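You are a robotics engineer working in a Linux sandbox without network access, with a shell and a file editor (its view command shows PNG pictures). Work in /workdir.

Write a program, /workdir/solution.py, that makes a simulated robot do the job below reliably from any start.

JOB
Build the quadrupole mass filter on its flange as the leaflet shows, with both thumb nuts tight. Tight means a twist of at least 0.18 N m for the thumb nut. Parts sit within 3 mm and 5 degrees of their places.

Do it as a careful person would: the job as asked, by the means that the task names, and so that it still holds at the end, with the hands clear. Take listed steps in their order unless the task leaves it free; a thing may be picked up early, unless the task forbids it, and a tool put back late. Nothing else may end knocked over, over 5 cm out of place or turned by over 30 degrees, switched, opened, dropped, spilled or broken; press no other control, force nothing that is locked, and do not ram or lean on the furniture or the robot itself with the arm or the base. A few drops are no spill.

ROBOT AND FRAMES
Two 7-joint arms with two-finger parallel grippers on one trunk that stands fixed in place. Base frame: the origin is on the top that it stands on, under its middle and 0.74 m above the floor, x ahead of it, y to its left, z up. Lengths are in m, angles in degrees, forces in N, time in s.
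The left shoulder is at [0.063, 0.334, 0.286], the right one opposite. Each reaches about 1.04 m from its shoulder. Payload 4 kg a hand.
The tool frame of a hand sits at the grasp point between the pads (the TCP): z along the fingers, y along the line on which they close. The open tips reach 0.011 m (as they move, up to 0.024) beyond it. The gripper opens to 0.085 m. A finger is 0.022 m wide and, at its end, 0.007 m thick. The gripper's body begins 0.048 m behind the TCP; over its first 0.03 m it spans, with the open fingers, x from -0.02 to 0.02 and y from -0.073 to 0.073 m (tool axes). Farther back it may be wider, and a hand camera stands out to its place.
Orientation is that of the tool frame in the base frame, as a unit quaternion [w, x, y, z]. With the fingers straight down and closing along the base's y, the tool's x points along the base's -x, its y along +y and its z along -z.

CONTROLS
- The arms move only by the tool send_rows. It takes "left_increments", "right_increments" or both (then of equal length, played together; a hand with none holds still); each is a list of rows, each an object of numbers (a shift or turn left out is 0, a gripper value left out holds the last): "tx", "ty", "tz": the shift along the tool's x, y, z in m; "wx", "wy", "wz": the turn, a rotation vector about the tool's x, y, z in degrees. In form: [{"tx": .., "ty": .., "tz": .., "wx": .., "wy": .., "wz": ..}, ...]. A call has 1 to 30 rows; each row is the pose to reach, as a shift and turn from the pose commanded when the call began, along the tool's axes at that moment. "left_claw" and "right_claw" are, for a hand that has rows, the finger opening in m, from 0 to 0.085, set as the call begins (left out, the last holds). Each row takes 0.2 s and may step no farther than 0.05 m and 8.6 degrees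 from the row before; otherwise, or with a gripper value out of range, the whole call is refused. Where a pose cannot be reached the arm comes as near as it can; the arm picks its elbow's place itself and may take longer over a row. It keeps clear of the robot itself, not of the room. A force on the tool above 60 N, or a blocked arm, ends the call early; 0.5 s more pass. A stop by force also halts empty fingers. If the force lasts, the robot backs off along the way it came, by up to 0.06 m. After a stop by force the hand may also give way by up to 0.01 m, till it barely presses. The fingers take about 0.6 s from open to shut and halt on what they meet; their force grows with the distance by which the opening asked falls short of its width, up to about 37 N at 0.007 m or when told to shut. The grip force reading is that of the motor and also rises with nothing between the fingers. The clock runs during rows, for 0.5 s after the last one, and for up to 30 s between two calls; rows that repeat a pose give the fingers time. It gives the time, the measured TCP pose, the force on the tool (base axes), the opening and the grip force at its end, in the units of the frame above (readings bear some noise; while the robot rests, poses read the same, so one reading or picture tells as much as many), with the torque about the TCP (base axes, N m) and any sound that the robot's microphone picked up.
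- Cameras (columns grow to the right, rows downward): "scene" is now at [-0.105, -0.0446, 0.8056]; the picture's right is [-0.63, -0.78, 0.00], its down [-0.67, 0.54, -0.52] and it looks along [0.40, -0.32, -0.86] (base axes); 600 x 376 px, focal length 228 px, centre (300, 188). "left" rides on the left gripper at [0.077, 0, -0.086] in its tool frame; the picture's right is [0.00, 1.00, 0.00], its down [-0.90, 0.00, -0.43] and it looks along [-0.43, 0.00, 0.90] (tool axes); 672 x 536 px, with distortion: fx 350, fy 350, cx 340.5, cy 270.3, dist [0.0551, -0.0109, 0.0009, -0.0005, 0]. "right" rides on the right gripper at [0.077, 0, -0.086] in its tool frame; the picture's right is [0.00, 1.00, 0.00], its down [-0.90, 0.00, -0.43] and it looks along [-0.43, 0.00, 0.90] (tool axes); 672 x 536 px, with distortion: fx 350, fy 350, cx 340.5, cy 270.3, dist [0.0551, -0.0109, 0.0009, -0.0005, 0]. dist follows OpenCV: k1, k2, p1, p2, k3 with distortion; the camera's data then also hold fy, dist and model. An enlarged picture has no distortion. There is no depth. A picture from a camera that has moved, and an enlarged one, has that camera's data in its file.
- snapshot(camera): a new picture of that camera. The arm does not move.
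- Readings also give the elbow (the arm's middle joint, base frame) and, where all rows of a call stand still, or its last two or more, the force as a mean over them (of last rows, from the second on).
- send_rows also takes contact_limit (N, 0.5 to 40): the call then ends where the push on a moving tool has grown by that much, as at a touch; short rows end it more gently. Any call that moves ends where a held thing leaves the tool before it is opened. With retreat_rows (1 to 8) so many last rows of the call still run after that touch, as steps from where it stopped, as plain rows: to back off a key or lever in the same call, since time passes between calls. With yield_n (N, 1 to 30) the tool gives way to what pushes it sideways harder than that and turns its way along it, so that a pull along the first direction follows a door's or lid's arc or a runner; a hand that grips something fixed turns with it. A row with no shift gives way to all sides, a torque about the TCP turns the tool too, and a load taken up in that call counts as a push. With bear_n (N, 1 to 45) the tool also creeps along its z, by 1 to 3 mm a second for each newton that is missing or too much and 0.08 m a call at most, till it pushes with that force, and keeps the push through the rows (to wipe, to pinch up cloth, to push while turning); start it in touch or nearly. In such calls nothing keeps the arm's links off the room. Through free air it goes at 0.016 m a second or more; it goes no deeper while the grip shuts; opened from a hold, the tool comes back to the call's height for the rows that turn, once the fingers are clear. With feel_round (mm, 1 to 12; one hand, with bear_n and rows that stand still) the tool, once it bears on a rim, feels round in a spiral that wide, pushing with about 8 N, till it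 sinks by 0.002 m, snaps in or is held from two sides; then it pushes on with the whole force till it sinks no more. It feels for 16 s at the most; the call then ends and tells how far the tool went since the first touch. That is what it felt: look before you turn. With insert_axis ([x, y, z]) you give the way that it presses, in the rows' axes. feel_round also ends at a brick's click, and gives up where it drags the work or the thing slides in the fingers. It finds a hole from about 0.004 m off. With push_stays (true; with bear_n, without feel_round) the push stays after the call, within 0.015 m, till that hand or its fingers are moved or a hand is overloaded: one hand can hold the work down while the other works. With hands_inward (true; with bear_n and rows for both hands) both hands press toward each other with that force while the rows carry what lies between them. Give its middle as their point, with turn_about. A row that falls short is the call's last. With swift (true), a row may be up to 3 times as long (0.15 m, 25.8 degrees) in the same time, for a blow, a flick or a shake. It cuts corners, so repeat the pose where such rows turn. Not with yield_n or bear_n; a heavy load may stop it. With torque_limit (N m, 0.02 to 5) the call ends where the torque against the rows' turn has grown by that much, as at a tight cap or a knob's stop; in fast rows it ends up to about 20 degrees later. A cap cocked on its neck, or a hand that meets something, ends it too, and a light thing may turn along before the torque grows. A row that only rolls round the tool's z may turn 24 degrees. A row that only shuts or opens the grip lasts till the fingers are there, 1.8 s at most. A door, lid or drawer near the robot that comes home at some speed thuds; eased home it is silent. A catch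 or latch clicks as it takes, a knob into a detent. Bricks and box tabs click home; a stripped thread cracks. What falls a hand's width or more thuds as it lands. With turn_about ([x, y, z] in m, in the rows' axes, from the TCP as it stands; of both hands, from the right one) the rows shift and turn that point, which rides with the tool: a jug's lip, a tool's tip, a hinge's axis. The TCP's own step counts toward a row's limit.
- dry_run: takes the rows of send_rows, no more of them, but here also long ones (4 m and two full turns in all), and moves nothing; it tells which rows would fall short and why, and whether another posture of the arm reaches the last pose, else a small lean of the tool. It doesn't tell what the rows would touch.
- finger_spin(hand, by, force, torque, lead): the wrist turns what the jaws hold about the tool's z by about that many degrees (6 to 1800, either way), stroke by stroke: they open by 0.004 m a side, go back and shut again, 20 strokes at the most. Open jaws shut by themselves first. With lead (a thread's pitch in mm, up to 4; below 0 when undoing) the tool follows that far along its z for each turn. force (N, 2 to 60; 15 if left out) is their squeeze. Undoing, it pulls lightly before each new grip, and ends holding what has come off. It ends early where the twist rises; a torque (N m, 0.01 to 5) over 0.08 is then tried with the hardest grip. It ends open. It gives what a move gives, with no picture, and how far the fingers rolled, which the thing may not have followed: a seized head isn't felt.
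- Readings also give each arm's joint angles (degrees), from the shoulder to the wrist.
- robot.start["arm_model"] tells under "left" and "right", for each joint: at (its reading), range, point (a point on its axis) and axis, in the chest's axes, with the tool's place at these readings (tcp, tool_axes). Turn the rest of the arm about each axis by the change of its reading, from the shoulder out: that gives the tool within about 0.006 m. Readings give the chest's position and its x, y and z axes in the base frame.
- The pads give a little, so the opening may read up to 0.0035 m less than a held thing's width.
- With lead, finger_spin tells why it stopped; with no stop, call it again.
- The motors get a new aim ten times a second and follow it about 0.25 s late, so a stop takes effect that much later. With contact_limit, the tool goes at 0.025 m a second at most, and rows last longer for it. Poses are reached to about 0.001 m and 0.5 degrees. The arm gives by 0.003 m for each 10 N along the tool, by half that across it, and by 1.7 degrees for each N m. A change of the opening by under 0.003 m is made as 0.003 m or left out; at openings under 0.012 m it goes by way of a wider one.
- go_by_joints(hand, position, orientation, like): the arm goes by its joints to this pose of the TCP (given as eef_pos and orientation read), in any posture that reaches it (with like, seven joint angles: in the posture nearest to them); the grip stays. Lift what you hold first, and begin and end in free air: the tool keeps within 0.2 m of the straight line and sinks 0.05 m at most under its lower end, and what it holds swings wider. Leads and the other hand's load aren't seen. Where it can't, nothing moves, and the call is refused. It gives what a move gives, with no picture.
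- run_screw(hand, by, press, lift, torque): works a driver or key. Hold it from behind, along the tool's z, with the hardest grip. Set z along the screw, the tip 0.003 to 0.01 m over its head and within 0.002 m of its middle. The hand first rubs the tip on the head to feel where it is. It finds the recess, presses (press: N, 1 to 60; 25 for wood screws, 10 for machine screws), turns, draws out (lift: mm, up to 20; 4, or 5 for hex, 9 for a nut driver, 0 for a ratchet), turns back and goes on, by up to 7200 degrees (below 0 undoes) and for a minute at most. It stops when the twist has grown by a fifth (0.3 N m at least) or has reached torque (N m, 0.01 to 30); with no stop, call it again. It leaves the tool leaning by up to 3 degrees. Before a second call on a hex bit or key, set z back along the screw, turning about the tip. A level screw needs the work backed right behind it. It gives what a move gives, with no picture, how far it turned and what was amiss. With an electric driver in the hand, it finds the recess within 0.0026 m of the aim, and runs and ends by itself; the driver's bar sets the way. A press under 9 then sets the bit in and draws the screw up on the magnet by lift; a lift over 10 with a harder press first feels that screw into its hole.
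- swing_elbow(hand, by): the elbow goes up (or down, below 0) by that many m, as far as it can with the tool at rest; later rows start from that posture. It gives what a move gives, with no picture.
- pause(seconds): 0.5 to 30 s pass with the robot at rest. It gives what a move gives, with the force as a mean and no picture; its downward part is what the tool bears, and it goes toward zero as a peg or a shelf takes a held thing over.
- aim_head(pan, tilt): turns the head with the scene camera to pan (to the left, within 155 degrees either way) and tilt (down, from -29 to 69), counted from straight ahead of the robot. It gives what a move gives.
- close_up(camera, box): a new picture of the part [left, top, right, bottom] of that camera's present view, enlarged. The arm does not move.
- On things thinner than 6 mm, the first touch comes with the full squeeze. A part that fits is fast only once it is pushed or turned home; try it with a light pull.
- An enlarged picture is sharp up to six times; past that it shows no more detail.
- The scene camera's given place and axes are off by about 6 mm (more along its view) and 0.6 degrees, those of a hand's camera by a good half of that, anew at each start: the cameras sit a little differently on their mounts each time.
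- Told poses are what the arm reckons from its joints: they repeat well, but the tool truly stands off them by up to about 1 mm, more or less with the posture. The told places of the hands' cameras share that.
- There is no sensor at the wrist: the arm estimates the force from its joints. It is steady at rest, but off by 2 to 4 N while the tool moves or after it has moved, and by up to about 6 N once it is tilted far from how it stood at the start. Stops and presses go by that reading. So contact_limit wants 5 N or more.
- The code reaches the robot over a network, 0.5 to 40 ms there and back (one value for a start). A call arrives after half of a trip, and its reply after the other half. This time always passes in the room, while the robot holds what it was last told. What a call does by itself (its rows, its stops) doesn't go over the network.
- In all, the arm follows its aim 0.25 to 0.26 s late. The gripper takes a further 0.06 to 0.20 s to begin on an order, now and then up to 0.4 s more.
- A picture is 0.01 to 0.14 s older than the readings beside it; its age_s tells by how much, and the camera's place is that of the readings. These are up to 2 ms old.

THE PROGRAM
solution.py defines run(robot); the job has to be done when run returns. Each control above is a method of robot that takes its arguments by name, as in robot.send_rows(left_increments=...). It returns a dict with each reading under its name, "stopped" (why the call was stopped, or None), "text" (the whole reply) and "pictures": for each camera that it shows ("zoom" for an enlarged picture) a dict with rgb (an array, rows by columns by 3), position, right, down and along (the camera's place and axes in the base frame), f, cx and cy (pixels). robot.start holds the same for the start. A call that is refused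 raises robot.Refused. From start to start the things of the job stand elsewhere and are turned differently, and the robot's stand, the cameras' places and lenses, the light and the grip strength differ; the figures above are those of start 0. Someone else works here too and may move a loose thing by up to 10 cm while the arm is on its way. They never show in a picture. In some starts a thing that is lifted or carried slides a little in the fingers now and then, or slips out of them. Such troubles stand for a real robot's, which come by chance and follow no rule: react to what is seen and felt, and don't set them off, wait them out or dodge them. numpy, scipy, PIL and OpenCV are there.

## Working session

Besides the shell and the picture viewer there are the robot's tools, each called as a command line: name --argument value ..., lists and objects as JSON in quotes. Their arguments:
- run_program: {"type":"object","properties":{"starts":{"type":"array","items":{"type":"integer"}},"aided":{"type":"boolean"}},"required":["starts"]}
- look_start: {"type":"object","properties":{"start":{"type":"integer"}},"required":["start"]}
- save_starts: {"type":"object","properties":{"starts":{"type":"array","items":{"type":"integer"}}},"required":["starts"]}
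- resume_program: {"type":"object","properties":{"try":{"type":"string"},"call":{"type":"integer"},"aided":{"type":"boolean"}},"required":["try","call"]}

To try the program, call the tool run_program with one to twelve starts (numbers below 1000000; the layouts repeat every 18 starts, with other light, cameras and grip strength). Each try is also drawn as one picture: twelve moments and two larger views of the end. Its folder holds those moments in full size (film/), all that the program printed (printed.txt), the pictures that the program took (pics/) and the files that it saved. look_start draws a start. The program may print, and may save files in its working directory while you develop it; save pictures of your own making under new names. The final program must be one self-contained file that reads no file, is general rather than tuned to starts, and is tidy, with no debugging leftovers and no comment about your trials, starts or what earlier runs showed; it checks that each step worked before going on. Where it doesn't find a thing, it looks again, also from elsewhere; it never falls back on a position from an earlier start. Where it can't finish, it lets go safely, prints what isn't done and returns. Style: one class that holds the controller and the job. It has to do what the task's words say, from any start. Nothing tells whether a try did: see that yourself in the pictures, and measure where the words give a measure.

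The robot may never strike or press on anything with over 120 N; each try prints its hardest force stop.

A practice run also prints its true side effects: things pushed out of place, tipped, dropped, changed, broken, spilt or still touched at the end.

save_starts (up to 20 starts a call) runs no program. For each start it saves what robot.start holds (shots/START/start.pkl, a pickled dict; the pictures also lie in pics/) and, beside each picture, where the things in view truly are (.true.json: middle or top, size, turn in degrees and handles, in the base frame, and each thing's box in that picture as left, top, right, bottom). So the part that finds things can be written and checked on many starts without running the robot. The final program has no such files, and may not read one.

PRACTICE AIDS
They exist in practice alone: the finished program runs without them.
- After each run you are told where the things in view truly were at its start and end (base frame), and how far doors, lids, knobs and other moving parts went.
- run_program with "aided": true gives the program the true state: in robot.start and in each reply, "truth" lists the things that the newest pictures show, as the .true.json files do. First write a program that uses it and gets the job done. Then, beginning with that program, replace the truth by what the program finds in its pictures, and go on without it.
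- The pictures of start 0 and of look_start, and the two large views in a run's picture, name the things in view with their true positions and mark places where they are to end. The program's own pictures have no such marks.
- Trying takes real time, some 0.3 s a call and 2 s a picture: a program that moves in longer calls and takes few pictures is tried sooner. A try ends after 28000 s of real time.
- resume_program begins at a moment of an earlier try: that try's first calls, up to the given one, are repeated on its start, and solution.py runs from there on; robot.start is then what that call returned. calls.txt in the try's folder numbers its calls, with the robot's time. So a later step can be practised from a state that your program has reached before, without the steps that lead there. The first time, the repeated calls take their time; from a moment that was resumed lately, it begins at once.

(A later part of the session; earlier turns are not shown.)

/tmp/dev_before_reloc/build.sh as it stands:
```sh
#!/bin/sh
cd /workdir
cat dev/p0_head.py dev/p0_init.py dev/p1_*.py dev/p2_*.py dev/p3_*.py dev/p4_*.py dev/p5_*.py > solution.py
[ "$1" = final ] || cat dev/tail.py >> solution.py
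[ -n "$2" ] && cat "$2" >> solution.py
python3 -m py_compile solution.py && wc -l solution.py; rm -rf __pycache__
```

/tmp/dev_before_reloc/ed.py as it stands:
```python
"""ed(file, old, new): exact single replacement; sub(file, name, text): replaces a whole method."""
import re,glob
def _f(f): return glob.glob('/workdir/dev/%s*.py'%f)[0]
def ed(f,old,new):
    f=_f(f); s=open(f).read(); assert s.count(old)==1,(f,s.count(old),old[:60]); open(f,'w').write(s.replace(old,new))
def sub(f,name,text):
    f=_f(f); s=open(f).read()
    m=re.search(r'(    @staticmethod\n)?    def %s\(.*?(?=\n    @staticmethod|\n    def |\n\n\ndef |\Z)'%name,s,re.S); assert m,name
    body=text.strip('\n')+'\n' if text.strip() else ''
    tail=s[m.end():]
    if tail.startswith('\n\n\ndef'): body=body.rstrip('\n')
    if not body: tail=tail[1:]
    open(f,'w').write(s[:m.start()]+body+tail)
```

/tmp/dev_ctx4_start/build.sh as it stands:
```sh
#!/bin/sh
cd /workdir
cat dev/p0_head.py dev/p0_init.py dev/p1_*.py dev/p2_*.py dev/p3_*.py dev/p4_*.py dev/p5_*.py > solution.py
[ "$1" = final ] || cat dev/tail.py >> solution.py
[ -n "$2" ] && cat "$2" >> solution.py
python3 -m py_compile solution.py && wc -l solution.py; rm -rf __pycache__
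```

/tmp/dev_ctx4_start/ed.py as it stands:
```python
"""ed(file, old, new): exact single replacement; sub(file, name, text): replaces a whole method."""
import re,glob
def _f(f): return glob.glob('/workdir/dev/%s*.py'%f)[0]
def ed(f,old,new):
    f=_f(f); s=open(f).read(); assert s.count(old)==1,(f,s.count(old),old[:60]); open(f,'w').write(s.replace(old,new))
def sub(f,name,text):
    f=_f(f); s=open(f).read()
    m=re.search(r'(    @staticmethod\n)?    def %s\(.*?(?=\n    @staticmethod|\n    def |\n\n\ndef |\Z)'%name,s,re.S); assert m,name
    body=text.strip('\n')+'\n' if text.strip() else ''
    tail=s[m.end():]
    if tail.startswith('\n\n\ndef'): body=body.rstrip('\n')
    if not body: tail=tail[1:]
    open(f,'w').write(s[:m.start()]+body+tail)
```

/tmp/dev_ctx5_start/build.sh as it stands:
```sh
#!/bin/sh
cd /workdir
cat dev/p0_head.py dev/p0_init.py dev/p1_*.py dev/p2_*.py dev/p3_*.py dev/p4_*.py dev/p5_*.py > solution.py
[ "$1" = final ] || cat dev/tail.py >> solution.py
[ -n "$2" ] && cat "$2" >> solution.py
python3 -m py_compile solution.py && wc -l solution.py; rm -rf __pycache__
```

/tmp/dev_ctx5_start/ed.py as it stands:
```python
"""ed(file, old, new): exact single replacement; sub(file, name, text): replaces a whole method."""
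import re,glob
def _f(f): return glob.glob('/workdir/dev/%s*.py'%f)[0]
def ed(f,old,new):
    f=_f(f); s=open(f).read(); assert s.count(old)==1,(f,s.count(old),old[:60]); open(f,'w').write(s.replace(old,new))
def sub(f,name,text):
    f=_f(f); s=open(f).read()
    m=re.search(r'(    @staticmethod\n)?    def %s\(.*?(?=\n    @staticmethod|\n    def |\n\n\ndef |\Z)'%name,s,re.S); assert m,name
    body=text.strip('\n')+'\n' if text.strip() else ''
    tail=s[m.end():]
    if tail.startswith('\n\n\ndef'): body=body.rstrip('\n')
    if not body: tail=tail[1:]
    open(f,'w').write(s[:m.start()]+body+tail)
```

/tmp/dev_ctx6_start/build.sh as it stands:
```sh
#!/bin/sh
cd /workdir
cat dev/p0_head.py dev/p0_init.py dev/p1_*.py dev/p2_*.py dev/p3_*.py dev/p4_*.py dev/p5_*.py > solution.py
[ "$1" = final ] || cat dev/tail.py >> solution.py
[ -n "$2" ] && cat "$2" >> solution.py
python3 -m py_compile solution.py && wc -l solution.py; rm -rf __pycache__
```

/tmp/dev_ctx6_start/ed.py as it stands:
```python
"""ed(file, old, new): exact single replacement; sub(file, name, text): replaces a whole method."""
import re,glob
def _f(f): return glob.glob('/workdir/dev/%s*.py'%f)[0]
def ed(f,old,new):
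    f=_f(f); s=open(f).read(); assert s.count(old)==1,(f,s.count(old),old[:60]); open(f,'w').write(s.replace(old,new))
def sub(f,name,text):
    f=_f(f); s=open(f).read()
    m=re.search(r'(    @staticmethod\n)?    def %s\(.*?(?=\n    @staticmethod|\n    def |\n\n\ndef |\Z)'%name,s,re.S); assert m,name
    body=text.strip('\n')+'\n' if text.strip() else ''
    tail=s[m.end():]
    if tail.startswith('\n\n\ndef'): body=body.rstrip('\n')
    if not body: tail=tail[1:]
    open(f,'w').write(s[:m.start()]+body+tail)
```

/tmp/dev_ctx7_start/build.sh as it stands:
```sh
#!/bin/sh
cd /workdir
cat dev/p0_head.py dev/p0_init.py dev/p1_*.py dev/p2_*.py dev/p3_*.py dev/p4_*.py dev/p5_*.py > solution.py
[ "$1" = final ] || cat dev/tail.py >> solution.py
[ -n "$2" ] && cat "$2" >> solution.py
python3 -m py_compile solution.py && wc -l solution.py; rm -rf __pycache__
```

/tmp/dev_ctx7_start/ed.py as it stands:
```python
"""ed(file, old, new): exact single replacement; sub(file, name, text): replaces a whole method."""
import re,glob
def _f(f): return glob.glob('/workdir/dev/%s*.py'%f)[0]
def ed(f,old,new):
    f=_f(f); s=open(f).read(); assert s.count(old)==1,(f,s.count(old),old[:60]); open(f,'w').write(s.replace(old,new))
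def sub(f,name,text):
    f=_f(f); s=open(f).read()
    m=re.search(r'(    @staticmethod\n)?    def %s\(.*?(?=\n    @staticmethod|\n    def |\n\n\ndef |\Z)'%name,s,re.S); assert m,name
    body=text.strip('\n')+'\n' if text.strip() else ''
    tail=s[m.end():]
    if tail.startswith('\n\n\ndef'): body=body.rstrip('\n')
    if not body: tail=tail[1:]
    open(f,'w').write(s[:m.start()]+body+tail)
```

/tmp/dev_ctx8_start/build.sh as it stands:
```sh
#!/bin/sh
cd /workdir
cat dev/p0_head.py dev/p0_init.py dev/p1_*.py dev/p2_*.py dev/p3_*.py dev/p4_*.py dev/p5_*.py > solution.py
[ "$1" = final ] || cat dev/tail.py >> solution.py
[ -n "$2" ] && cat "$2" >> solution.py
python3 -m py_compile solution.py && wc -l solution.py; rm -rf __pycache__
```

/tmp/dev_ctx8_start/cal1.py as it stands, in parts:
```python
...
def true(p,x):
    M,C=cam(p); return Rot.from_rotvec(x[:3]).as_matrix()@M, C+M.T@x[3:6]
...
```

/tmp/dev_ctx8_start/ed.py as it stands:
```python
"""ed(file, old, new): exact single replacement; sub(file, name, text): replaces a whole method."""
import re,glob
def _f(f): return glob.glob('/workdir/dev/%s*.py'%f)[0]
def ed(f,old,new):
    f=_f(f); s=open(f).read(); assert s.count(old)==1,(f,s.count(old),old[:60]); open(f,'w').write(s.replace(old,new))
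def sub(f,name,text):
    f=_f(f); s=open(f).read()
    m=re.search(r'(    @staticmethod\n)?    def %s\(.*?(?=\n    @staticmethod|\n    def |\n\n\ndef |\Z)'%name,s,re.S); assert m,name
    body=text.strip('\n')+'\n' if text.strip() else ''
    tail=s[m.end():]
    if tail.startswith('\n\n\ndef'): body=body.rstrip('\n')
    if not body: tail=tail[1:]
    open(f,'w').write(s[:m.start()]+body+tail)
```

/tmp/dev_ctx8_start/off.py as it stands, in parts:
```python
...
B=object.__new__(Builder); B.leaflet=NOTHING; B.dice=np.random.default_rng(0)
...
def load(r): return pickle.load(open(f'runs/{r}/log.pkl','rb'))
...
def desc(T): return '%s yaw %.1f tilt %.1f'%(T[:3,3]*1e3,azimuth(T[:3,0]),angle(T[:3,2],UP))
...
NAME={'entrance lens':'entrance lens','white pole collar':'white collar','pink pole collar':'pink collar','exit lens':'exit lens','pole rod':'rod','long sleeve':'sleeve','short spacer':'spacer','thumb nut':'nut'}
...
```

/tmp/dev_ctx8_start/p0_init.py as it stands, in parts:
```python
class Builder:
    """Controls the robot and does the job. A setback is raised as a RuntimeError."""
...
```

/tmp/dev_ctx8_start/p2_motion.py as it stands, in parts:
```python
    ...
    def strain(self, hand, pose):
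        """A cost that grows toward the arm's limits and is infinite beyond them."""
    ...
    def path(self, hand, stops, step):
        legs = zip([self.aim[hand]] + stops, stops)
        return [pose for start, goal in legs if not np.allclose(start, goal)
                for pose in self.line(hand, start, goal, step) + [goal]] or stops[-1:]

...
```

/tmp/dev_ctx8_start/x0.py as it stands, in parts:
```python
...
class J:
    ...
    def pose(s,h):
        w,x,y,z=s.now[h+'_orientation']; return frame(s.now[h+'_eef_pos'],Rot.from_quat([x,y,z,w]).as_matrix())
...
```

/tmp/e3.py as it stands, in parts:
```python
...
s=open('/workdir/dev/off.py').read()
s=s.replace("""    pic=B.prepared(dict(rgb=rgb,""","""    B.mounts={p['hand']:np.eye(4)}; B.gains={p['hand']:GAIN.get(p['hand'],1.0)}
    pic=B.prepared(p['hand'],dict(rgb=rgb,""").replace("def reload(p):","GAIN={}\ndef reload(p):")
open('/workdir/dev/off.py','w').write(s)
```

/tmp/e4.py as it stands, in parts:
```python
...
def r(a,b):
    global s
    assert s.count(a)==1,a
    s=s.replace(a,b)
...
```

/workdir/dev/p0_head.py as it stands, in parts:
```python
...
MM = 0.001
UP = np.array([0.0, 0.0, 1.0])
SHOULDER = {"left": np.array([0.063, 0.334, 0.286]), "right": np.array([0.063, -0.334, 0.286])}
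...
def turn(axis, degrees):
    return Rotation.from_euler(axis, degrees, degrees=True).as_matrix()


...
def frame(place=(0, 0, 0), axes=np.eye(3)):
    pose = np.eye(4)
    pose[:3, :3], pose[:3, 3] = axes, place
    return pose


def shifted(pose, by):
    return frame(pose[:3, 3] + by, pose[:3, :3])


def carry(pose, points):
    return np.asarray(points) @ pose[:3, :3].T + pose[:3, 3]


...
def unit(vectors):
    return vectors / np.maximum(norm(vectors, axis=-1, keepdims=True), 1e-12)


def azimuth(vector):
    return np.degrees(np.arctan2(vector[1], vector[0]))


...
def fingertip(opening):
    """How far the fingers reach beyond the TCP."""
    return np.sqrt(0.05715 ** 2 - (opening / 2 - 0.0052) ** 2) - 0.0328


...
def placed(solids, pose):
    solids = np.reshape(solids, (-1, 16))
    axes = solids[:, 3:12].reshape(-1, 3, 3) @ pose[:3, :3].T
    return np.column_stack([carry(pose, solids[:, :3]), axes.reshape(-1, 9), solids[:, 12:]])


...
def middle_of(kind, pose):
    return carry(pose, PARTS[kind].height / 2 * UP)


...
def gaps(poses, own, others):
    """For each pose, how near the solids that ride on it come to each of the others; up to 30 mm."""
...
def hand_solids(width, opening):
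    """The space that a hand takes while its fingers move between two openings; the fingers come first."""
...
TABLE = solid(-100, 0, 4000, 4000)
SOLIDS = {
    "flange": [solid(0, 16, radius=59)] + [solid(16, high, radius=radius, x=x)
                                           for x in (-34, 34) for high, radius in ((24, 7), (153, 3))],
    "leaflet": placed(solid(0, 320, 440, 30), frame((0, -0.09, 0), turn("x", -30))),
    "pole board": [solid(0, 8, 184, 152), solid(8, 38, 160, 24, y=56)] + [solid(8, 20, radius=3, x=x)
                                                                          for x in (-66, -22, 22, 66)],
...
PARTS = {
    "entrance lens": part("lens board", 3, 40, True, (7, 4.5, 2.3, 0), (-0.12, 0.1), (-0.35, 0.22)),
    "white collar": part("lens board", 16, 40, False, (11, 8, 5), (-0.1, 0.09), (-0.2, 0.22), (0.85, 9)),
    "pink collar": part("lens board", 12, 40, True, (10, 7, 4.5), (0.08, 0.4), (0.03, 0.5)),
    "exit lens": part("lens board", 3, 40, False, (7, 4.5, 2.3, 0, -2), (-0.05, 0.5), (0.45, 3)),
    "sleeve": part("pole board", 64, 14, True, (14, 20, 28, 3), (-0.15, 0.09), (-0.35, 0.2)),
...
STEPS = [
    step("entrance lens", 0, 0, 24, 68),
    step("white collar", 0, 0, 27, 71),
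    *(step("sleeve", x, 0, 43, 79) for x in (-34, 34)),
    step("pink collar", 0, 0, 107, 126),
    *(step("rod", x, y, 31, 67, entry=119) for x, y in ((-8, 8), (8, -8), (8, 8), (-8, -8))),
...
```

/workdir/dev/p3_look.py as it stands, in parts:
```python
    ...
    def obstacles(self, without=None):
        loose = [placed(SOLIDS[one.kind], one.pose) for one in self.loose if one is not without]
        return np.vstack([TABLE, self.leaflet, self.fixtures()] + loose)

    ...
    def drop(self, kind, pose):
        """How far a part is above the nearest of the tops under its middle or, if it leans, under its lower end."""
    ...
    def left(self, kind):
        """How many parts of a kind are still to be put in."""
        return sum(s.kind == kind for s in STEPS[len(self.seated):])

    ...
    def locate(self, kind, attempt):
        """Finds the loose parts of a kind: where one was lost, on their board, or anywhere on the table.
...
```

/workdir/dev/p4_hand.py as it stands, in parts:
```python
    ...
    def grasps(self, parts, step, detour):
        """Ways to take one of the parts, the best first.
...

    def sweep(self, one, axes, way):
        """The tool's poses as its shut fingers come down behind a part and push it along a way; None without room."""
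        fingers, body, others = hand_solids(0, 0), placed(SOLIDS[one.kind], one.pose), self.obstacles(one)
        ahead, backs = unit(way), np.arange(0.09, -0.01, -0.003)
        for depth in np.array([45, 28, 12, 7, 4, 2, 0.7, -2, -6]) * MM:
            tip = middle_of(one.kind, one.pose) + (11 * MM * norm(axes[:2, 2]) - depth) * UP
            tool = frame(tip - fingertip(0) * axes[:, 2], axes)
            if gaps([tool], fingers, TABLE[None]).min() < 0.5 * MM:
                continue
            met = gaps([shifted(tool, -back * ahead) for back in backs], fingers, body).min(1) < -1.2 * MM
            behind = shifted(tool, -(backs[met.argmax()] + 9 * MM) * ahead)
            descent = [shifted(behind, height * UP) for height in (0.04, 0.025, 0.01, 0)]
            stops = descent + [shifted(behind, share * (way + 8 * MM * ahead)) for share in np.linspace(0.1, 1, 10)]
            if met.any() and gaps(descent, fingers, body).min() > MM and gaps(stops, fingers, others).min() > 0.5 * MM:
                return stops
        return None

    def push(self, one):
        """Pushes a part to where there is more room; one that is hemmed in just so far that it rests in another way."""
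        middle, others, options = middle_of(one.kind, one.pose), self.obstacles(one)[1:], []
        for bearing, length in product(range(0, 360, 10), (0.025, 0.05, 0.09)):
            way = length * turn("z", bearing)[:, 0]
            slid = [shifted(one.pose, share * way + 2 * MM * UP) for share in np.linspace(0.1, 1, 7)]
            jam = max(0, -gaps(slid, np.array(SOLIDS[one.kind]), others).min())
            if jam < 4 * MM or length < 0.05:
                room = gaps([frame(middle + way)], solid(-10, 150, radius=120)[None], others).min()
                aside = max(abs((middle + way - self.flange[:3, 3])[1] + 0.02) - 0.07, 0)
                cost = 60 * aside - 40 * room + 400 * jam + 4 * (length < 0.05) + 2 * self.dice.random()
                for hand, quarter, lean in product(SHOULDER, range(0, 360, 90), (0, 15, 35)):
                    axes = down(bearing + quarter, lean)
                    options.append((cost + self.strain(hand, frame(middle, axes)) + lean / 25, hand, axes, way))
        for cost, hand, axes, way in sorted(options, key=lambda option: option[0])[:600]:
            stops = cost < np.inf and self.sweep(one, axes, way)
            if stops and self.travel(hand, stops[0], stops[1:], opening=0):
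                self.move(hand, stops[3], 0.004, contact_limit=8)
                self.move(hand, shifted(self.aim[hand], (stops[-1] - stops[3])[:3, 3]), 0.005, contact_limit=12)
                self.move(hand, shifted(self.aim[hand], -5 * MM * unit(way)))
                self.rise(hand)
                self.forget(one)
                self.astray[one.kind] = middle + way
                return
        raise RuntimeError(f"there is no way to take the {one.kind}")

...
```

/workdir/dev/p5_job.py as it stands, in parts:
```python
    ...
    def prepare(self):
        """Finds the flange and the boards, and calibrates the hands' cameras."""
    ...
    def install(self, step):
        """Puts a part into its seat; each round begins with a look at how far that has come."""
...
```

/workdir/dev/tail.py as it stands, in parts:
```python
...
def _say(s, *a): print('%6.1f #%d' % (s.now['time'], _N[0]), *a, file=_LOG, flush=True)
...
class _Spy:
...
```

```bash
cd /workdir; cat > dev/resume.py <<'E'


# ---- RESUME: goes on from a state with some parts seated ----
class _Again:
    def __init__(s, r):
        s.r, s.Refused = r, r.Refused
        start = dict(r.start); start['pictures'] = {c: r.snapshot(camera=c)['pictures'][c] for c in ('scene', 'left', 'right')}
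        ax = [[-1, 0, 0], [0, 1, 0], [0, 0, -1]]
        start.setdefault('arm_model', {'left': dict(axis=[[0, 0, -1]] * 7, tool_axes=ax), 'right': dict(axis=[[0, 0, 1]] * 7, tool_axes=ax)})
        s.start = start
    def __getattr__(s, n): return getattr(s.r, n)
def run(robot):
    spy = _Spy(_Again(robot)); b = spy.b = Builder(spy); b.seated = STEPS[:_SEATED]
    try:
        b.prepare(); b.locate('nut', 0); b.astray.update(_ASTRAY)
        for step in STEPS[_SEATED:_UNTIL]: b.install(step)
        print('done')
    except Exception: _tb.print_exc(file=_LOG); print(_tb.format_exc()[-300:])
    finally: _p.dump(_PICS, open('pics.pkl', 'wb')); _say(b, 'END cpu %.0f' % _t.process_time()); _LOG.close()
E
(cat dev/resume.py; echo "_SEATED, _UNTIL, _ASTRAY = 8, 9, {'rod': np.array([0.6, -0.14, 0.1])}"; echo "_loc = Builder.locate
def _loc2(s, kind, attempt):
    if attempt >= 2: raise SystemError('enough')
    return _loc(s, kind, attempt)
Builder.locate = _loc2") > /tmp/r.py; dev/build.sh dev /tmp/r.py
```

```text
1761 solution.py
```

resume_program --try "062_start311" --call 302 --aided true

```text
start 311: the program ran to its end; ended at 710 s after 233 calls; force stops 0; side effects: none; picture: runs/063_start311/film.png
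truly, at the start (base frame, m): entrance lens middle [0.034, -0.205, 0.018], turned -8.0 degrees; white pole collar middle [0.161, -0.252, 0.022], turned 60.0 degrees; pink pole collar middle [0.175, -0.143, 0.022], turned -7.0 degrees; exit lens middle [0.044, -0.13, 0.02], turned -8.0 degrees; pole rod middle [0.577, -0.141, 0.058], turned 7.0 degrees; pole rod middle [0.621, -0.136, 0.058], turned 7.0 degrees; pole rod middle [0.665, -0.13, 0.058], turned 7.0 degrees; pole rod middle [0.708, -0.125, 0.058], turned 7.0 degrees; long sleeve middle [0.584, -0.197, 0.04], turned 7.0 degrees; short spacer middle [0.628, -0.191, 0.016], turned 7.0 degrees; long sleeve middle [0.715, -0.181, 0.04], turned 7.0 degrees; short spacer middle [0.6, -0.167, 0.016], turned -142.0 degrees; thumb nut middle [0.606, -0.25, 0.016], turned -178.0 degrees; thumb nut middle [0.672, -0.227, 0.016], turned 108.0 degrees; quadrupole leaflet middle [0.703, 0.08, 0.133], turned -7.0 degrees; pole board middle [0.65, -0.189, 0.019], turned 7.0 degrees
truly, at the end (base frame, m): entrance lens middle [0.381, -0.19, 0.026], turned 0.0 degrees; white pole collar middle [0.38, -0.19, 0.035], turned 180.0 degrees; pink pole collar middle [0.38, -0.19, 0.113], turned 0.0 degrees; exit lens middle [0.044, -0.13, 0.02], turned -8.0 degrees; pole rod middle [0.388, -0.181, 0.081], turned -11.0 degrees; pole rod middle [0.388, -0.198, 0.081], turned 13.0 degrees; pole rod middle [0.372, -0.182, 0.081], turned 7.0 degrees; pole rod middle [0.614, -0.155, 0.014], turned 97.0 degrees; long sleeve middle [0.346, -0.19, 0.075], turned -7.0 degrees; short spacer middle [0.628, -0.191, 0.016], turned 7.0 degrees; long sleeve middle [0.414, -0.19, 0.075], turned -22.0 degrees; short spacer middle [0.599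, -0.171, 0.016], turned -144.0 degrees; thumb nut middle [0.606, -0.25, 0.016], turned -178.0 degrees; thumb nut middle [0.672, -0.227, 0.016], turned 108.0 degrees; blue lab t-shirt middle [0.267, 0.042, 0.044], its own corners (two of the hem, then the upper outer ends) [[0.276, -0.052, 0.004], [0.248, 0.052, 0.002], [0.396, -0.038, 0.012], [0.208, -0.027, 0.001]], the middle of its top edge [0.3, 0.153, 0.004], 12% lying open
e(); b.locate('nut', 0); b.astray.update(_ASTRAY)
    ~~~~~~~~~^^
  File "solution.py", line 1679, in g
    try: r = f(s, *a, **k)
             ~^^^^^^^^^^^^
  File "solution.py", line 1509, in prepare
    raise RuntimeError("the flange is not to be seen")
RuntimeError: the flange is not to be seen
```

```bash
cd /workdir; cut -c1-220 runs/063_start311/dev.txt | head -30
```

```text
 417.6 #6 find_leaflet [(array([708.2,  73.7, 139.1]), np.float64(-7.091220338964807))] (2.5s)
 460.2 #37 calibrate right False mount [0. 0. 0.] [0. 0. 0.] flange [ 379.7 -187.8   -5.9] y0.1 t0.1 (7.4s)
 489.0 #60 calibrate right False mount [0. 0. 0.] [0. 0. 0.] flange [ 379.6 -187.4   -5.9] y0.2 t0.1 (7.4s)
 531.5 #93 calibrate right False mount [0. 0. 0.] [0. 0. 0.] flange [ 379.7 -187.4   -6. ] y0.1 t0.1 (6.0s)
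 559.0 #116 calibrate right False mount [0. 0. 0.] [0. 0. 0.] flange [ 379.6 -187.7   -5.9] y0.2 t0.1 (6.0s)
 602.6 #149 calibrate right False mount [0. 0. 0.] [0. 0. 0.] flange [ 379.8 -187.7   -5.9] y0.2 t0.1 (7.7s)
 632.2 #172 calibrate right False mount [0. 0. 0.] [0. 0. 0.] flange [ 379.8 -187.5   -6. ] y0.2 t0.1 (7.7s)
 676.0 #205 calibrate right False mount [0. 0. 0.] [0. 0. 0.] flange [ 379.9 -187.4   -5.9] y0.2 t0.1 (7.8s)
 705.4 #228 calibrate right False mount [0. 0. 0.] [0. 0. 0.] flange [ 379.6 -187.5   -5.8] y0.1 t0.1 (7.4s)
 709.7 #230 RAISE in prepare RuntimeError('the flange is not to be seen')
Traceback (most recent call last):
  File "solution.py", line 1751, in run
    b.prepare(); b.locate('nut', 0); b.astray.update(_ASTRAY)
    ~~~~~~~~~^^
  File "solution.py", line 1679, in g
    try: r = f(s, *a, **k)
             ~^^^^^^^^^^^^
  File "solution.py", line 1509, in prepare
    raise RuntimeError("the flange is not to be seen")
RuntimeError: the flange is not to be seen
 709.7 #230 END cpu 95
```

```bash
cd /workdir; cp /tmp/final_v3.py solution.py; mkdir -p /tmp/v3src && cp dev/p*.py /tmp/v3src/; nproc; python3 - <<'E'
import json,glob
d={}
for f in glob.glob('shots/5/pics/*.true.json'):
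    for t in json.load(open(f))['things']: d[t['name'],tuple(t['centre'])]=t
for k,t in d.items(): print({a:b for a,b in t.items() if a not in('box',)})
E
cat dev/layouts.py | head -30; ls shots | tr '\n' ' '
```

```text
2
{'name': 'entrance lens', 'centre': [0.034, -0.205, 0.018], 'size': [0.092, 0.04, 0.003], 'yaw': -8.0, 'tilt': 0, 'foot_top_z': [0.016, 0.019]}
{'name': 'white pole collar', 'centre': [0.161, -0.252, 0.022], 'size': [0.092, 0.04, 0.016], 'yaw': 60.0, 'tilt': 17, 'foot_top_z': [0.0, 0.044]}
{'name': 'pink pole collar', 'centre': [0.175, -0.143, 0.022], 'size': [0.092, 0.04, 0.012], 'yaw': -7.0, 'tilt': 0, 'foot_top_z': [0.016, 0.028]}
{'name': 'exit lens', 'centre': [0.044, -0.13, 0.02], 'size': [0.092, 0.04, 0.007], 'yaw': -8.0, 'tilt': 0, 'foot_top_z': [0.016, 0.023]}
{'name': 'pole rod', 'centre': [0.577, -0.141, 0.058], 'size': [0.012, 0.012, 0.1], 'yaw': 7.0, 'tilt': 0, 'foot_top_z': [0.008, 0.108]}
{'name': 'pole rod', 'centre': [0.621, -0.136, 0.058], 'size': [0.012, 0.012, 0.1], 'yaw': 7.0, 'tilt': 0, 'foot_top_z': [0.008, 0.108]}
{'name': 'pole rod', 'centre': [0.665, -0.131, 0.058], 'size': [0.012, 0.012, 0.1], 'yaw': 7.0, 'tilt': 0, 'foot_top_z': [0.008, 0.108]}
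{'name': 'pole rod', 'centre': [0.708, -0.125, 0.058], 'size': [0.012, 0.012, 0.1], 'yaw': 7.0, 'tilt': 0, 'foot_top_z': [0.008, 0.108]}
{'name': 'long sleeve', 'centre': [0.584, -0.197, 0.04], 'size': [0.014, 0.013, 0.064], 'yaw': 7.0, 'tilt': 0, 'foot_top_z': [0.008, 0.072]}
{'name': 'short spacer', 'centre': [0.628, -0.192, 0.016], 'size': [0.014, 0.013, 0.015], 'yaw': 7.0, 'tilt': 0, 'foot_top_z': [0.008, 0.023]}
{'name': 'long sleeve', 'centre': [0.715, -0.181, 0.04], 'size': [0.014, 0.013, 0.064], 'yaw': 7.0, 'tilt': 0, 'foot_top_z': [0.008, 0.072]}
{'name': 'short spacer', 'centre': [0.6, -0.167, 0.016], 'size': [0.014, 0.013, 0.015], 'yaw': -142.0, 'tilt': 0, 'foot_top_z': [0.008, 0.023]}
{'name': 'thumb nut', 'centre': [0.606, -0.251, 0.016], 'size': [0.025, 0.024, 0.015], 'yaw': -178.0, 'tilt': 0, 'foot_top_z': [0.008, 0.023]}
{'name': 'thumb nut', 'centre': [0.672, -0.228, 0.016], 'size': [0.025, 0.024, 0.015], 'yaw': 108.0, 'tilt': 0, 'foot_top_z': [0.008, 0.023]}
{'name': 'blue lab t-shirt', 'centre': [0.267, 0.042, 0.044], 'corners': [[0.192, 0.105, 0.061], [0.196, -0.048, 0.003], [0.415, -0.023, 0.007], [0.368, 0.127, 0.002]], 'top_z': 0.144, 'own_corners': [[0.276, -0.052, 0.004], [0.248, 0.052, 0.002], [0.396, -0.039, 0.012], [0.208, -0.027, 0.001]], 'lies_open': 0.12, 'neck': [0.3, 0.152, 0.004]}
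{'name': 'quadrupole flange', 'centre': [0.38, -0.19, 0.077], 'size': [0.12, 0.12, 0.153], 'yaw': 0.0, 'tilt': 0, 'foot_top_z': [0.0, 0.153]}
import json,glob,sys
for s in range(18):
    d={}
    for f in sorted(glob.glob(f'shots/{s}/pics/*.true.json')):
        for t in json.load(open(f))['things']:
            d[(t['name'],tuple(t['centre']))]=t
    print('start',s)
    out=[]
    for (n,c),t in sorted(d.items()):
        if n in('entrance lens','exit lens','white pole collar','pink pole collar','pole board','short spacer','thumb nut','lens board','long sleeve'):
            out.append('%s(%d,%d,%d y%d t%d)'%({'entrance lens':'ENT','exit lens':'EXIT','white pole collar':'W','pink pole collar':'P','pole board':'PB','short spacer':'sp','thumb nut':'nut','lens board':'LB','long sleeve':'sl'}[n],*[round(x*1000) for x in c],t['yaw'],t['tilt']))
    print('  ',' '.join(out))
0 1 10 1000 1001 1002 1003 1004 1005 1006 1007 1008 1009 1010 1011 1012 1013 1014 1015 1016 1017 1018 1019 1020 1021 1022 1023 1024 1025 1026 1027 1028 1029 1030 1031 1032 1033 1034 1035 1036 1037 1038 1039 1040 1041 1042 1043 1044 1045 1046 1047 1048 1049 1050 1051 1052 1053 1054 1055 1056 1057 1058 1059 1060 1061 1062 1063 1064 1065 1066 1067 1068 1069 1070 1071 1072 1073 1074 1075 1076 1077 1078 1079 1080 1081 1082 1083 1084 1085 1086 1087 1088 1089 1090 1091 1092 1093 1094 1095 1096 1097 1098 1099 11 1100 1101 1102 1103 1104 1105 1106 1107 1108 1109 1110 1111 1112 1113 1114 1115 1116 1117 1118 12 13 14 15 16 17 2 3 4 44 5 6 7 8 9 
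```

```bash
cd /workdir; cat > dev/hem.py <<'E'
exec(open('/workdir/dev/off.py').read())
import json
def layout(s):
    d={}
    for f in glob.glob(f'shots/{s}/pics/*.true.json'):
        for t in json.load(open(f))['things']: d[t['name'],tuple(t['centre'])]=t
    return list(d.values())
def setup(s,k,R):
    L=layout(s); B.seated=STEPS[:k]; B.parked={'left'}; B.missed=[]; B.astray={}; B.held=None; B.boards={}; B.loose=[]; B.dice=np.random.default_rng(0)
    B.flange=frame([t for t in L if 'flange' in t['name']][0]['centre'][:2]+[0]) if any('flange' in t['name'] for t in L) else frame((.38,-.19,0))
    rods=np.array(sorted(t['centre'] for t in L if t['name']=='pole rod')); yaw=[t['yaw'] for t in L if t['name']=='pole rod'][0]
    if len(rods)<4: return False
    B.boards['pole board']=frame(rods.mean(0)*(1,1,0),turn('z',azimuth(rods[-1]-rods[0])))@frame((0,-.056,0))
    B.leaflet=placed(SOLIDS['leaflet'],frame((B.boards['pole board'][0,3]+.05,.08,0)))
    for kind in ('rod','sleeve','spacer','nut'):
        ts=[t for t in L if NAME.get(t['name'])==kind]; R.shuffle(ts)
        for t in ts[:B.left(kind)-(kind==STEPS[k].kind)]:
            B.loose.append(SimpleNamespace(kind=kind,pose=frame(np.array(t['centre'])-UP*PARTS[kind].height/2),merit=0,looks=[]))
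    return True
def lying(kind,xy,yaw,floor): m=PARTS[kind]; return frame(np.r_[xy,floor+m.width/2],turn('z',yaw)@turn('y',90))@frame(-m.height/2*UP)
def fallen(kind,R):
    bd=B.boards['pole board']; own=np.array(SOLIDS[kind])
    for _ in range(1000):
        where=R.random()
        if where<.7: xy=carry(bd,(R.uniform(-.08,.08),R.uniform(-.06,.04),0))[:2]; floor=.008
        elif where<.85: xy=carry(bd,(R.uniform(-.16,.16),R.uniform(-.14,.14),0))[:2]; floor=0
        else: xy=B.flange[:2,3]+R.uniform(-.12,.12,2); floor=0
        yaw=azimuth(bd[:3,0])+90*(R.random()<.3)*(floor==0) if R.random()<.5 else R.uniform(0,180)
        ok=lambda p: gaps([lying(kind,p,yaw,floor+.0002)],own,B.obstacles()).min()>0 and (floor==0 or np.all(np.abs(carry(inv(bd),np.r_[p,0])[:2])<(.09,.074)))
        if not ok(xy): continue
        d=turn('z',yaw+R.choice([90,-90]))[:2,0]*.001
        for i in range(90):
            if not ok(xy+d): return lying(kind,xy,yaw,floor)
            xy=xy+d
def trial(seed):
    R=np.random.default_rng(seed)
    while not setup(int(R.integers(18)),k:=int(R.choice([2,3,5,6,7,8,5,6,7,8,9,10,12,13])),R): pass
    step=STEPS[k]; pose=fallen(step.kind,R); one=SimpleNamespace(kind=step.kind,pose=pose,merit=0,looks=[]); B.loose.append(one); B.astray[step.kind]=pose[:3,3]
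    return step,one
B.aim={h:np.eye(4) for h in SHOULDER}; B.move=lambda *a,**k:True; B.rise=lambda h:None
B.travel=lambda hand,goal,then=(),opening=None: all(B.strain(hand,p)<np.inf for p in [goal,*then])
def solve(step,one):
    hist=''
    for n in range(4):
        g=next(B.grasps([one],step,5),None)
        if g: return hist+('G' if g.direct else 'g')
        mid=middle_of(one.kind,one.pose)
        try: B.push(one)
        except RuntimeError: return hist+'X'
        one.pose=shifted(one.pose,B.astray[one.kind]-mid); m=middle_of(one.kind,one.pose); hist+='p'
        one.pose=shifted(one.pose,-UP*B.drop(one.kind,one.pose)*(gaps([shifted(one.pose,-UP*(B.drop(one.kind,one.pose)-.0003))],np.array(SOLIDS[one.kind]),B.obstacles()).min()>0)); B.loose.append(one)
    return hist+'X'
if __name__=='__main__':
    from collections import Counter
    C=Counter()
    for seed in (range(*map(int,sys.argv[1].split(':'))) if ':' in sys.argv[1] else map(int,sys.argv[1].split(','))):
        step,one=trial(seed); p=inv(B.boards['pole board'])@one.pose; t=time.process_time(); r=solve(step,one); C[step.kind,r]+=1
        if 'X' in r or len(r)>2 or ',' in sys.argv[1]: print(seed,step.kind,len(B.seated),r,(middle_of(step.kind,p)*1e3).round(),'az %.0f'%azimuth(p[:3,2]),'%.0fs'%(time.process_time()-t),flush=True)
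    print(sorted(C.items()))
E
(timeout 550 python3 dev/hem.py 0:60 > /tmp/h1.txt 2>&1 & timeout 550 python3 dev/hem.py 60:120 > /tmp/h2.txt 2>&1; wait); cat /tmp/h1.txt /tmp/h2.txt
```

```text
Traceback (most recent call last):
  File "/workdir/dev/hem.py", line 57, in <module>
    step,one=trial(seed); p=inv(B.boards['pole board'])@one.pose; t=time.process_time(); r=solve(step,one); C[step.kind,r]+=1
             ~~~~~^^^^^^
  File "/workdir/dev/hem.py", line 38, in trial
    step=STEPS[k]; pose=fallen(step.kind,R); one=SimpleNamespace(kind=step.kind,pose=pose,merit=0,looks=[]); B.loose.append(one); B.astray[step.kind]=pose[:3,3]
                                                                                                                                                      ~~~~^^^^^^
TypeError: 'NoneType' object is not subscriptable
61 rod 8 X [31. 38. 14.] az 0 24s
Traceback (most recent call last):
  File "/workdir/dev/hem.py", line 57, in <module>
    step,one=trial(seed); p=inv(B.boards['pole board'])@one.pose; t=time.process_time(); r=solve(step,one); C[step.kind,r]+=1
             ~~~~~^^^^^^
  File "/workdir/dev/hem.py", line 38, in trial
    step=STEPS[k]; pose=fallen(step.kind,R); one=SimpleNamespace(kind=step.kind,pose=pose,merit=0,looks=[]); B.loose.append(one); B.astray[step.kind]=pose[:3,3]
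                                                                                                                                                      ~~~~^^^^^^
TypeError: 'NoneType' object is not subscriptable
```

```bash
cd /workdir; python3 - <<'E'
__name__='x'
exec(open('dev/hem.py').read())
R=np.random.default_rng(0)
for s in range(18):
    if setup(s,5,R): print(s,desc(B.boards['pole board']),desc(B.flange),len(B.loose),[t['centre'] for t in layout(s) if t['name']=='pole board'], fallen('rod',R) is None)
for k in (2,9,12):
    setup(5,k,R); kind=STEPS[k].kind
    print(kind,gaps([lying(kind,(.65,-.19),0,.0082)],np.array(SOLIDS[kind]),B.obstacles())*1e3, fallen(kind,R) is None)
E
```

```text
0 [ 653.62 -189.48    0.  ] yaw -12.2 tilt 0.0 [ 380. -190.    0.] yaw 0.0 tilt 0.0 7 [[0.654, -0.19, 0.019]] False
1 [ 738.42 -191.5     0.  ] yaw 0.4 tilt 0.0 [ 480. -190.    0.] yaw 0.0 tilt 0.0 6 [] False
2 [ 648.95 -211.36    0.  ] yaw 8.7 tilt 0.0 [ 380. -190.    0.] yaw 0.0 tilt 0.0 7 [[0.649, -0.211, 0.019]] False
3 [ 652.65 -192.31    0.  ] yaw 4.8 tilt 0.0 [ 380. -190.    0.] yaw 0.0 tilt 0.0 6 [] False
4 [ 654.32 -189.47    0.  ] yaw -7.9 tilt 0.0 [ 380. -190.    0.] yaw 0.0 tilt 0.0 7 [[0.654, -0.189, 0.019]] False
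5 [ 649.54 -188.84    0.  ] yaw 7.0 tilt 0.0 [ 380. -190.    0.] yaw 0.0 tilt 0.0 7 [] False
6 [ 763.23 -205.05    0.  ] yaw 35.1 tilt 0.0 [ 380. -190.    0.] yaw 0.0 tilt 0.0 7 [] False
7 [ 659.76 -198.89    0.  ] yaw 10.0 tilt 0.0 [ 380. -190.    0.] yaw 0.0 tilt 0.0 7 [] False
8 [ 650. -190.    0.] yaw 0.0 tilt 0.0 [ 380. -190.    0.] yaw 0.0 tilt 0.0 7 [] False
9 [ 652.12 -182.71    0.  ] yaw 2.2 tilt 0.0 [ 380. -190.    0.] yaw 0.0 tilt 0.0 7 [[0.652, -0.183, 0.019]] False
10 [ 644.77 -190.84    0.  ] yaw -4.3 tilt 0.0 [ 380. -190.    0.] yaw 0.0 tilt 0.0 7 [[0.644, -0.191, 0.019]] False
13 [ 650.39 -180.15    0.  ] yaw 3.5 tilt 0.0 [ 380. -190.    0.] yaw 0.0 tilt 0.0 7 [] False
14 [ 644.3  -184.97    0.  ] yaw -1.7 tilt 0.0 [ 380. -190.    0.] yaw 0.0 tilt 0.0 7 [[0.644, -0.185, 0.019]] False
15 [ 650.97 -188.17    0.  ] yaw 3.0 tilt 0.0 [ 380. -190.    0.] yaw 0.0 tilt 0.0 7 [[0.651, -0.188, 0.019]] False
16 [ 650.85 -192.24    0.  ] yaw 0.9 tilt 0.0 [ 380. -190.    0.] yaw 0.0 tilt 0.0 7 [[0.651, -0.192, 0.019]] False
17 [ 636.91 -208.96    0.  ] yaw -9.6 tilt 0.0 [ 380. -190.    0.] yaw 0.0 tilt 0.0 6 [] False
sleeve [[  8.2   30.    30.    30.    30.    30.    30.    30.    30.     0.2   30.    30.    -8.5   -6.17  30.    30.    30.    30.    30.    26.06  17.08 -12.    18.2   30.  ]] False
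spacer [[ 8.2  30.   30.   30.   30.   30.   30.   30.   30.   30.   30.   30.   30.   30.   30.   30.    0.2  30.   30.   11.8  10.88 30.   30.   30.   21.42]] False
nut [[ 7.9  30.   30.   30.   30.   30.   30.   30.   30.   30.   30.   30.   30.   30.   30.   30.   30.   30.   30.   30.   -0.1  30.   30.   11.8  10.88 30.   30.  ]] True
```

```bash
cd /workdir; sed -i 's/floor+m.width\/2\]/floor+m.width\/2+.0003*(kind=="nut")]/' dev/hem.py; (timeout 550 python3 dev/hem.py 0:60 > /tmp/h1.txt 2>&1 & timeout 550 python3 dev/hem.py 60:120 > /tmp/h2.txt 2>&1; wait); cat /tmp/h1.txt /tmp/h2.txt
```

```text
4 nut 13 pppg [-20.  31.  21.] az 0 13s
9 nut 12 ppppX [20. 30. 21.] az 0 13s
45 rod 7 X [-19.  38.  14.] az -0 28s
47 spacer 9 ppppX [32.  7. 15.] az 147 15s
50 spacer 10 ppg [-20.  11.  15.] az 0 8s
51 nut 13 pppg [65. 16. 21.] az -0 9s
53 sleeve 2 X [27. 35. 15.] az 176 29s
55 spacer 10 X [31. 35. 15.] az 22 19s
56 spacer 9 pX [15. 11. 15.] az -0 10s
[(('nut', 'G'), 2), (('nut', 'g'), 3), (('nut', 'pG'), 1), (('nut', 'pg'), 1), (('nut', 'pppg'), 2), (('nut', 'ppppX'), 1), (('rod', 'G'), 23), (('rod', 'X'), 1), (('rod', 'g'), 10), (('sleeve', 'G'), 3), (('sleeve', 'X'), 1), (('sleeve', 'g'), 1), (('spacer', 'G'), 3), (('spacer', 'X'), 1), (('spacer', 'g'), 1), (('spacer', 'pG'), 2), (('spacer', 'pX'), 1), (('spacer', 'pg'), 1), (('spacer', 'ppg'), 1), (('spacer', 'ppppX'), 1)]
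61 rod 8 X [31. 38. 14.] az 0 23s
66 nut 12 ppg [-39.  31.  21.] az -0 8s
69 rod 7 pppX [ 55. 174.   6.] az 14 27s
70 spacer 9 X [-80.  36.  15.] az 0 20s
75 rod 5 pppg [135.  80.   6.] az -2 24s
77 spacer 10 X [-18.  36.  15.] az -0 20s
79 nut 12 ppg [ 2. 31. 21.] az -0 5s
82 rod 6 ppg [-31.  19.  14.] az -0 28s
96 spacer 9 X [52. 34. 15.] az 165 20s
97 rod 8 pX [32. 38. 14.] az 0 38s
112 sleeve 3 X [-1. 37. 15.] az 0 29s
```

```bash
cd /workdir; cat /tmp/h2.txt | tail -1; python3 - <<'E'
import sys; sys.path.insert(0,'/workdir/dev')
from ed import *
sub('p4','sweep','''    def sweep(self, one, axes, way):
        """The tool's poses as its shut fingers come down behind a part and push it along a way; None without room.

        Beside a wall they push with an edge.
        """
        fingers, body, others = hand_solids(0, 0), placed(SOLIDS[one.kind], one.pose), self.obstacles(one)
        ahead, backs, options = unit(way), np.arange(0.09, -0.01, -0.003), []
        for depth in np.array([45, 28, 12, 7, 4, 2, 0.7, -2, -6]) * MM:
            tip = middle_of(one.kind, one.pose) + (11 * MM * norm(axes[:2, 2]) - depth) * UP
            for aside in np.array([0, 5, -5, 10.5, -10.5]) * MM:
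                tool = frame(tip + aside * np.cross(UP, ahead) - fingertip(0) * axes[:, 2], axes)
                if gaps([tool], fingers, TABLE[None]).min() < 0.5 * MM:
                    break
                met = gaps([shifted(tool, -back * ahead) for back in backs], fingers, body).min(1) < -1.2 * MM
                behind = shifted(tool, -(backs[met.argmax()] + 9 * MM) * ahead)
                stops = [shifted(behind, height * UP) for height in (0.04, 0.025, 0.01, 0)]
                if met.any() and gaps(stops, fingers, body).min() > MM:
                    stops += [shifted(behind, share * (way + 8 * MM * ahead)) for share in np.linspace(0.1, 1, 10)]
                    gap = gaps(stops, fingers, others).min(0)
                    if gap.min() > 0.5 * MM:
                        options.append((np.exp(-gap / (2 * MM)).sum() + abs(aside) / 0.04, stops))
            if options:
                return min(options, key=lambda option: option[0])[1]
        return None
''')
ed('p4','''        for bearing, length in product(range(0, 360, 10), (0.025, 0.05, 0.09)):
''','''        along = azimuth(self.boards.get(PARTS[one.kind].board, self.flange)[:3, 0])
        for bearing, length in product(along + np.arange(0, 360, 10), (0.025, 0.05, 0.09, 0.13)):
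''')
E
(timeout 570 python3 dev/hem.py 4,9,45,47,50,51,53,55,56,69 > /tmp/h1.txt 2>&1 & timeout 570 python3 dev/hem.py 61,66,70,75,77,79,82,96,97,112 > /tmp/h2.txt 2>&1; wait); cat /tmp/h1.txt /tmp/h2.txt
```

```text
112 sleeve 3 X [-1. 37. 15.] az 0 29s
4 nut 13 pg [-20.  31.  21.] az 0 6s
9 nut 12 pg [20. 30. 21.] az 0 5s
45 rod 7 pG [-19.  38.  14.] az -0 15s
47 spacer 9 pg [32.  7. 15.] az 147 5s
50 spacer 10 pg [-20.  11.  15.] az 0 5s
51 nut 13 pg [65. 16. 21.] az -0 3s
53 sleeve 2 pX [27. 35. 15.] az 176 162s
55 spacer 10 pg [31. 35. 15.] az 22 4s
56 spacer 9 ppG [15. 11. 15.] az -0 6s
69 rod 7 pppg [ 55. 174.   6.] az 14 52s
[(('nut', 'pg'), 3), (('rod', 'pG'), 1), (('rod', 'pppg'), 1), (('sleeve', 'pX'), 1), (('spacer', 'pg'), 3), (('spacer', 'ppG'), 1)]
61 rod 8 pg [31. 38. 14.] az 0 14s
66 nut 12 pg [-39.  31.  21.] az -0 5s
70 spacer 9 ppg [-80.  36.  15.] az 0 11s
75 rod 5 pG [135.  80.   6.] az -2 9s
77 spacer 10 pppG [-18.  36.  15.] az -0 37s
79 nut 12 pg [ 2. 31. 21.] az -0 4s
82 rod 6 pG [-31.  19.  14.] az -0 13s
96 spacer 9 ppG [52. 34. 15.] az 165 13s
97 rod 8 pG [32. 38. 14.] az 0 8s
112 sleeve 3 pppG [-1. 37. 15.] az 0 27s
[(('nut', 'pg'), 2), (('rod', 'pG'), 3), (('rod', 'pg'), 1), (('sleeve', 'pppG'), 1), (('spacer', 'ppG'), 1), (('spacer', 'ppg'), 1), (('spacer', 'pppG'), 1)]
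```

```bash
cd /workdir; cat > /tmp/dbg.py <<'E'
__name__='x'
exec(open('/workdir/dev/hem.py').read())
for seed in map(int,sys.argv[1].split(',')):
    step,one=trial(seed); bd=inv(B.boards['pole board'])
    print(seed,step.kind,(middle_of(one.kind,bd@one.pose)*1e3).round(),[(o.kind,(carry(bd,o.pose[:3,3])[:2]*1e3).round().tolist()) for o in B.loose if o is not one])
    p=B.push
    def q(o):
        a=middle_of(o.kind,bd@o.pose); p(o); print('   push',(a*1e3).round(),'->',(carry(bd,B.astray[o.kind])*1e3).round())
    B.push=q; print(solve(step,one)); del B.push
E
(timeout 570 python3 /tmp/dbg.py 53 > /tmp/h1.txt 2>&1 & timeout 570 python3 /tmp/dbg.py 69,77,112,56,96 > /tmp/h2.txt 2>&1; wait); cat /tmp/h1.txt /tmp/h2.txt
```

```text
53 sleeve [27. 35. 15.] [('rod', [66.0, 56.0]), ('rod', [-66.0, 56.0]), ('rod', [22.0, 56.0]), ('rod', [-22.0, 56.0]), ('sleeve', [66.0, 0.0]), ('spacer', [8.0, -4.0]), ('spacer', [3.0, -47.0]), ('nut', [41.0, -52.0]), ('nut', [-41.0, -51.0])]
   push [27. 35. 15.] -> [52. 35. 15.]
pX
69 rod [ 55. 174.   6.] [('rod', [-22.0, 56.0]), ('spacer', [-5.0, 9.0]), ('spacer', [-26.0, -41.0]), ('nut', [-64.0, -35.0]), ('nut', [28.0, -34.0])]
   push [ 55. 174.   6.] -> [104. 183.   6.]
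   push [104. 183.   6.] -> [154. 183.   6.]
   push [154. 183.   6.] -> [ 41. 118.   6.]
pppg
77 spacer [-18.  36.  15.] [('nut', [-41.0, -52.0]), ('nut', [41.0, -52.0])]
   push [-18.  36.  15.] -> [32. 36. 15.]
   push [32. 36. 15.] -> [57. 32. 15.]
   push [57. 32. 15.] -> [187.  32.  15.]
pppG
112 sleeve [-1. 37. 15.] [('rod', [66.0, 56.0]), ('rod', [22.0, 56.0]), ('rod', [-66.0, 56.0]), ('rod', [-22.0, 56.0]), ('spacer', [14.0, 7.0]), ('nut', [-10.0, -39.0]), ('nut', [41.0, -52.0])]
   push [-1. 37. 15.] -> [129.  37.  15.]
   push [129.  37.   7.] -> [154.  80.   7.]
   push [154.  80.   7.] -> [223.  22.   7.]
pppG
56 spacer [15. 11. 15.] [('spacer', [-37.0, 28.0]), ('nut', [21.0, -22.0]), ('nut', [-30.0, -37.0])]
   push [15. 11. 15.] -> [105.  11.  15.]
   push [105.  11.   7.] -> [154.   2.   7.]
ppG
96 spacer [52. 34. 15.] [('spacer', [-54.0, 27.0]), ('nut', [53.0, -70.0]), ('nut', [-21.0, -39.0])]
   push [52. 34. 15.] -> [102.  34.  15.]
   push [102.  34.   7.] -> [117. -54.   7.]
ppG
```

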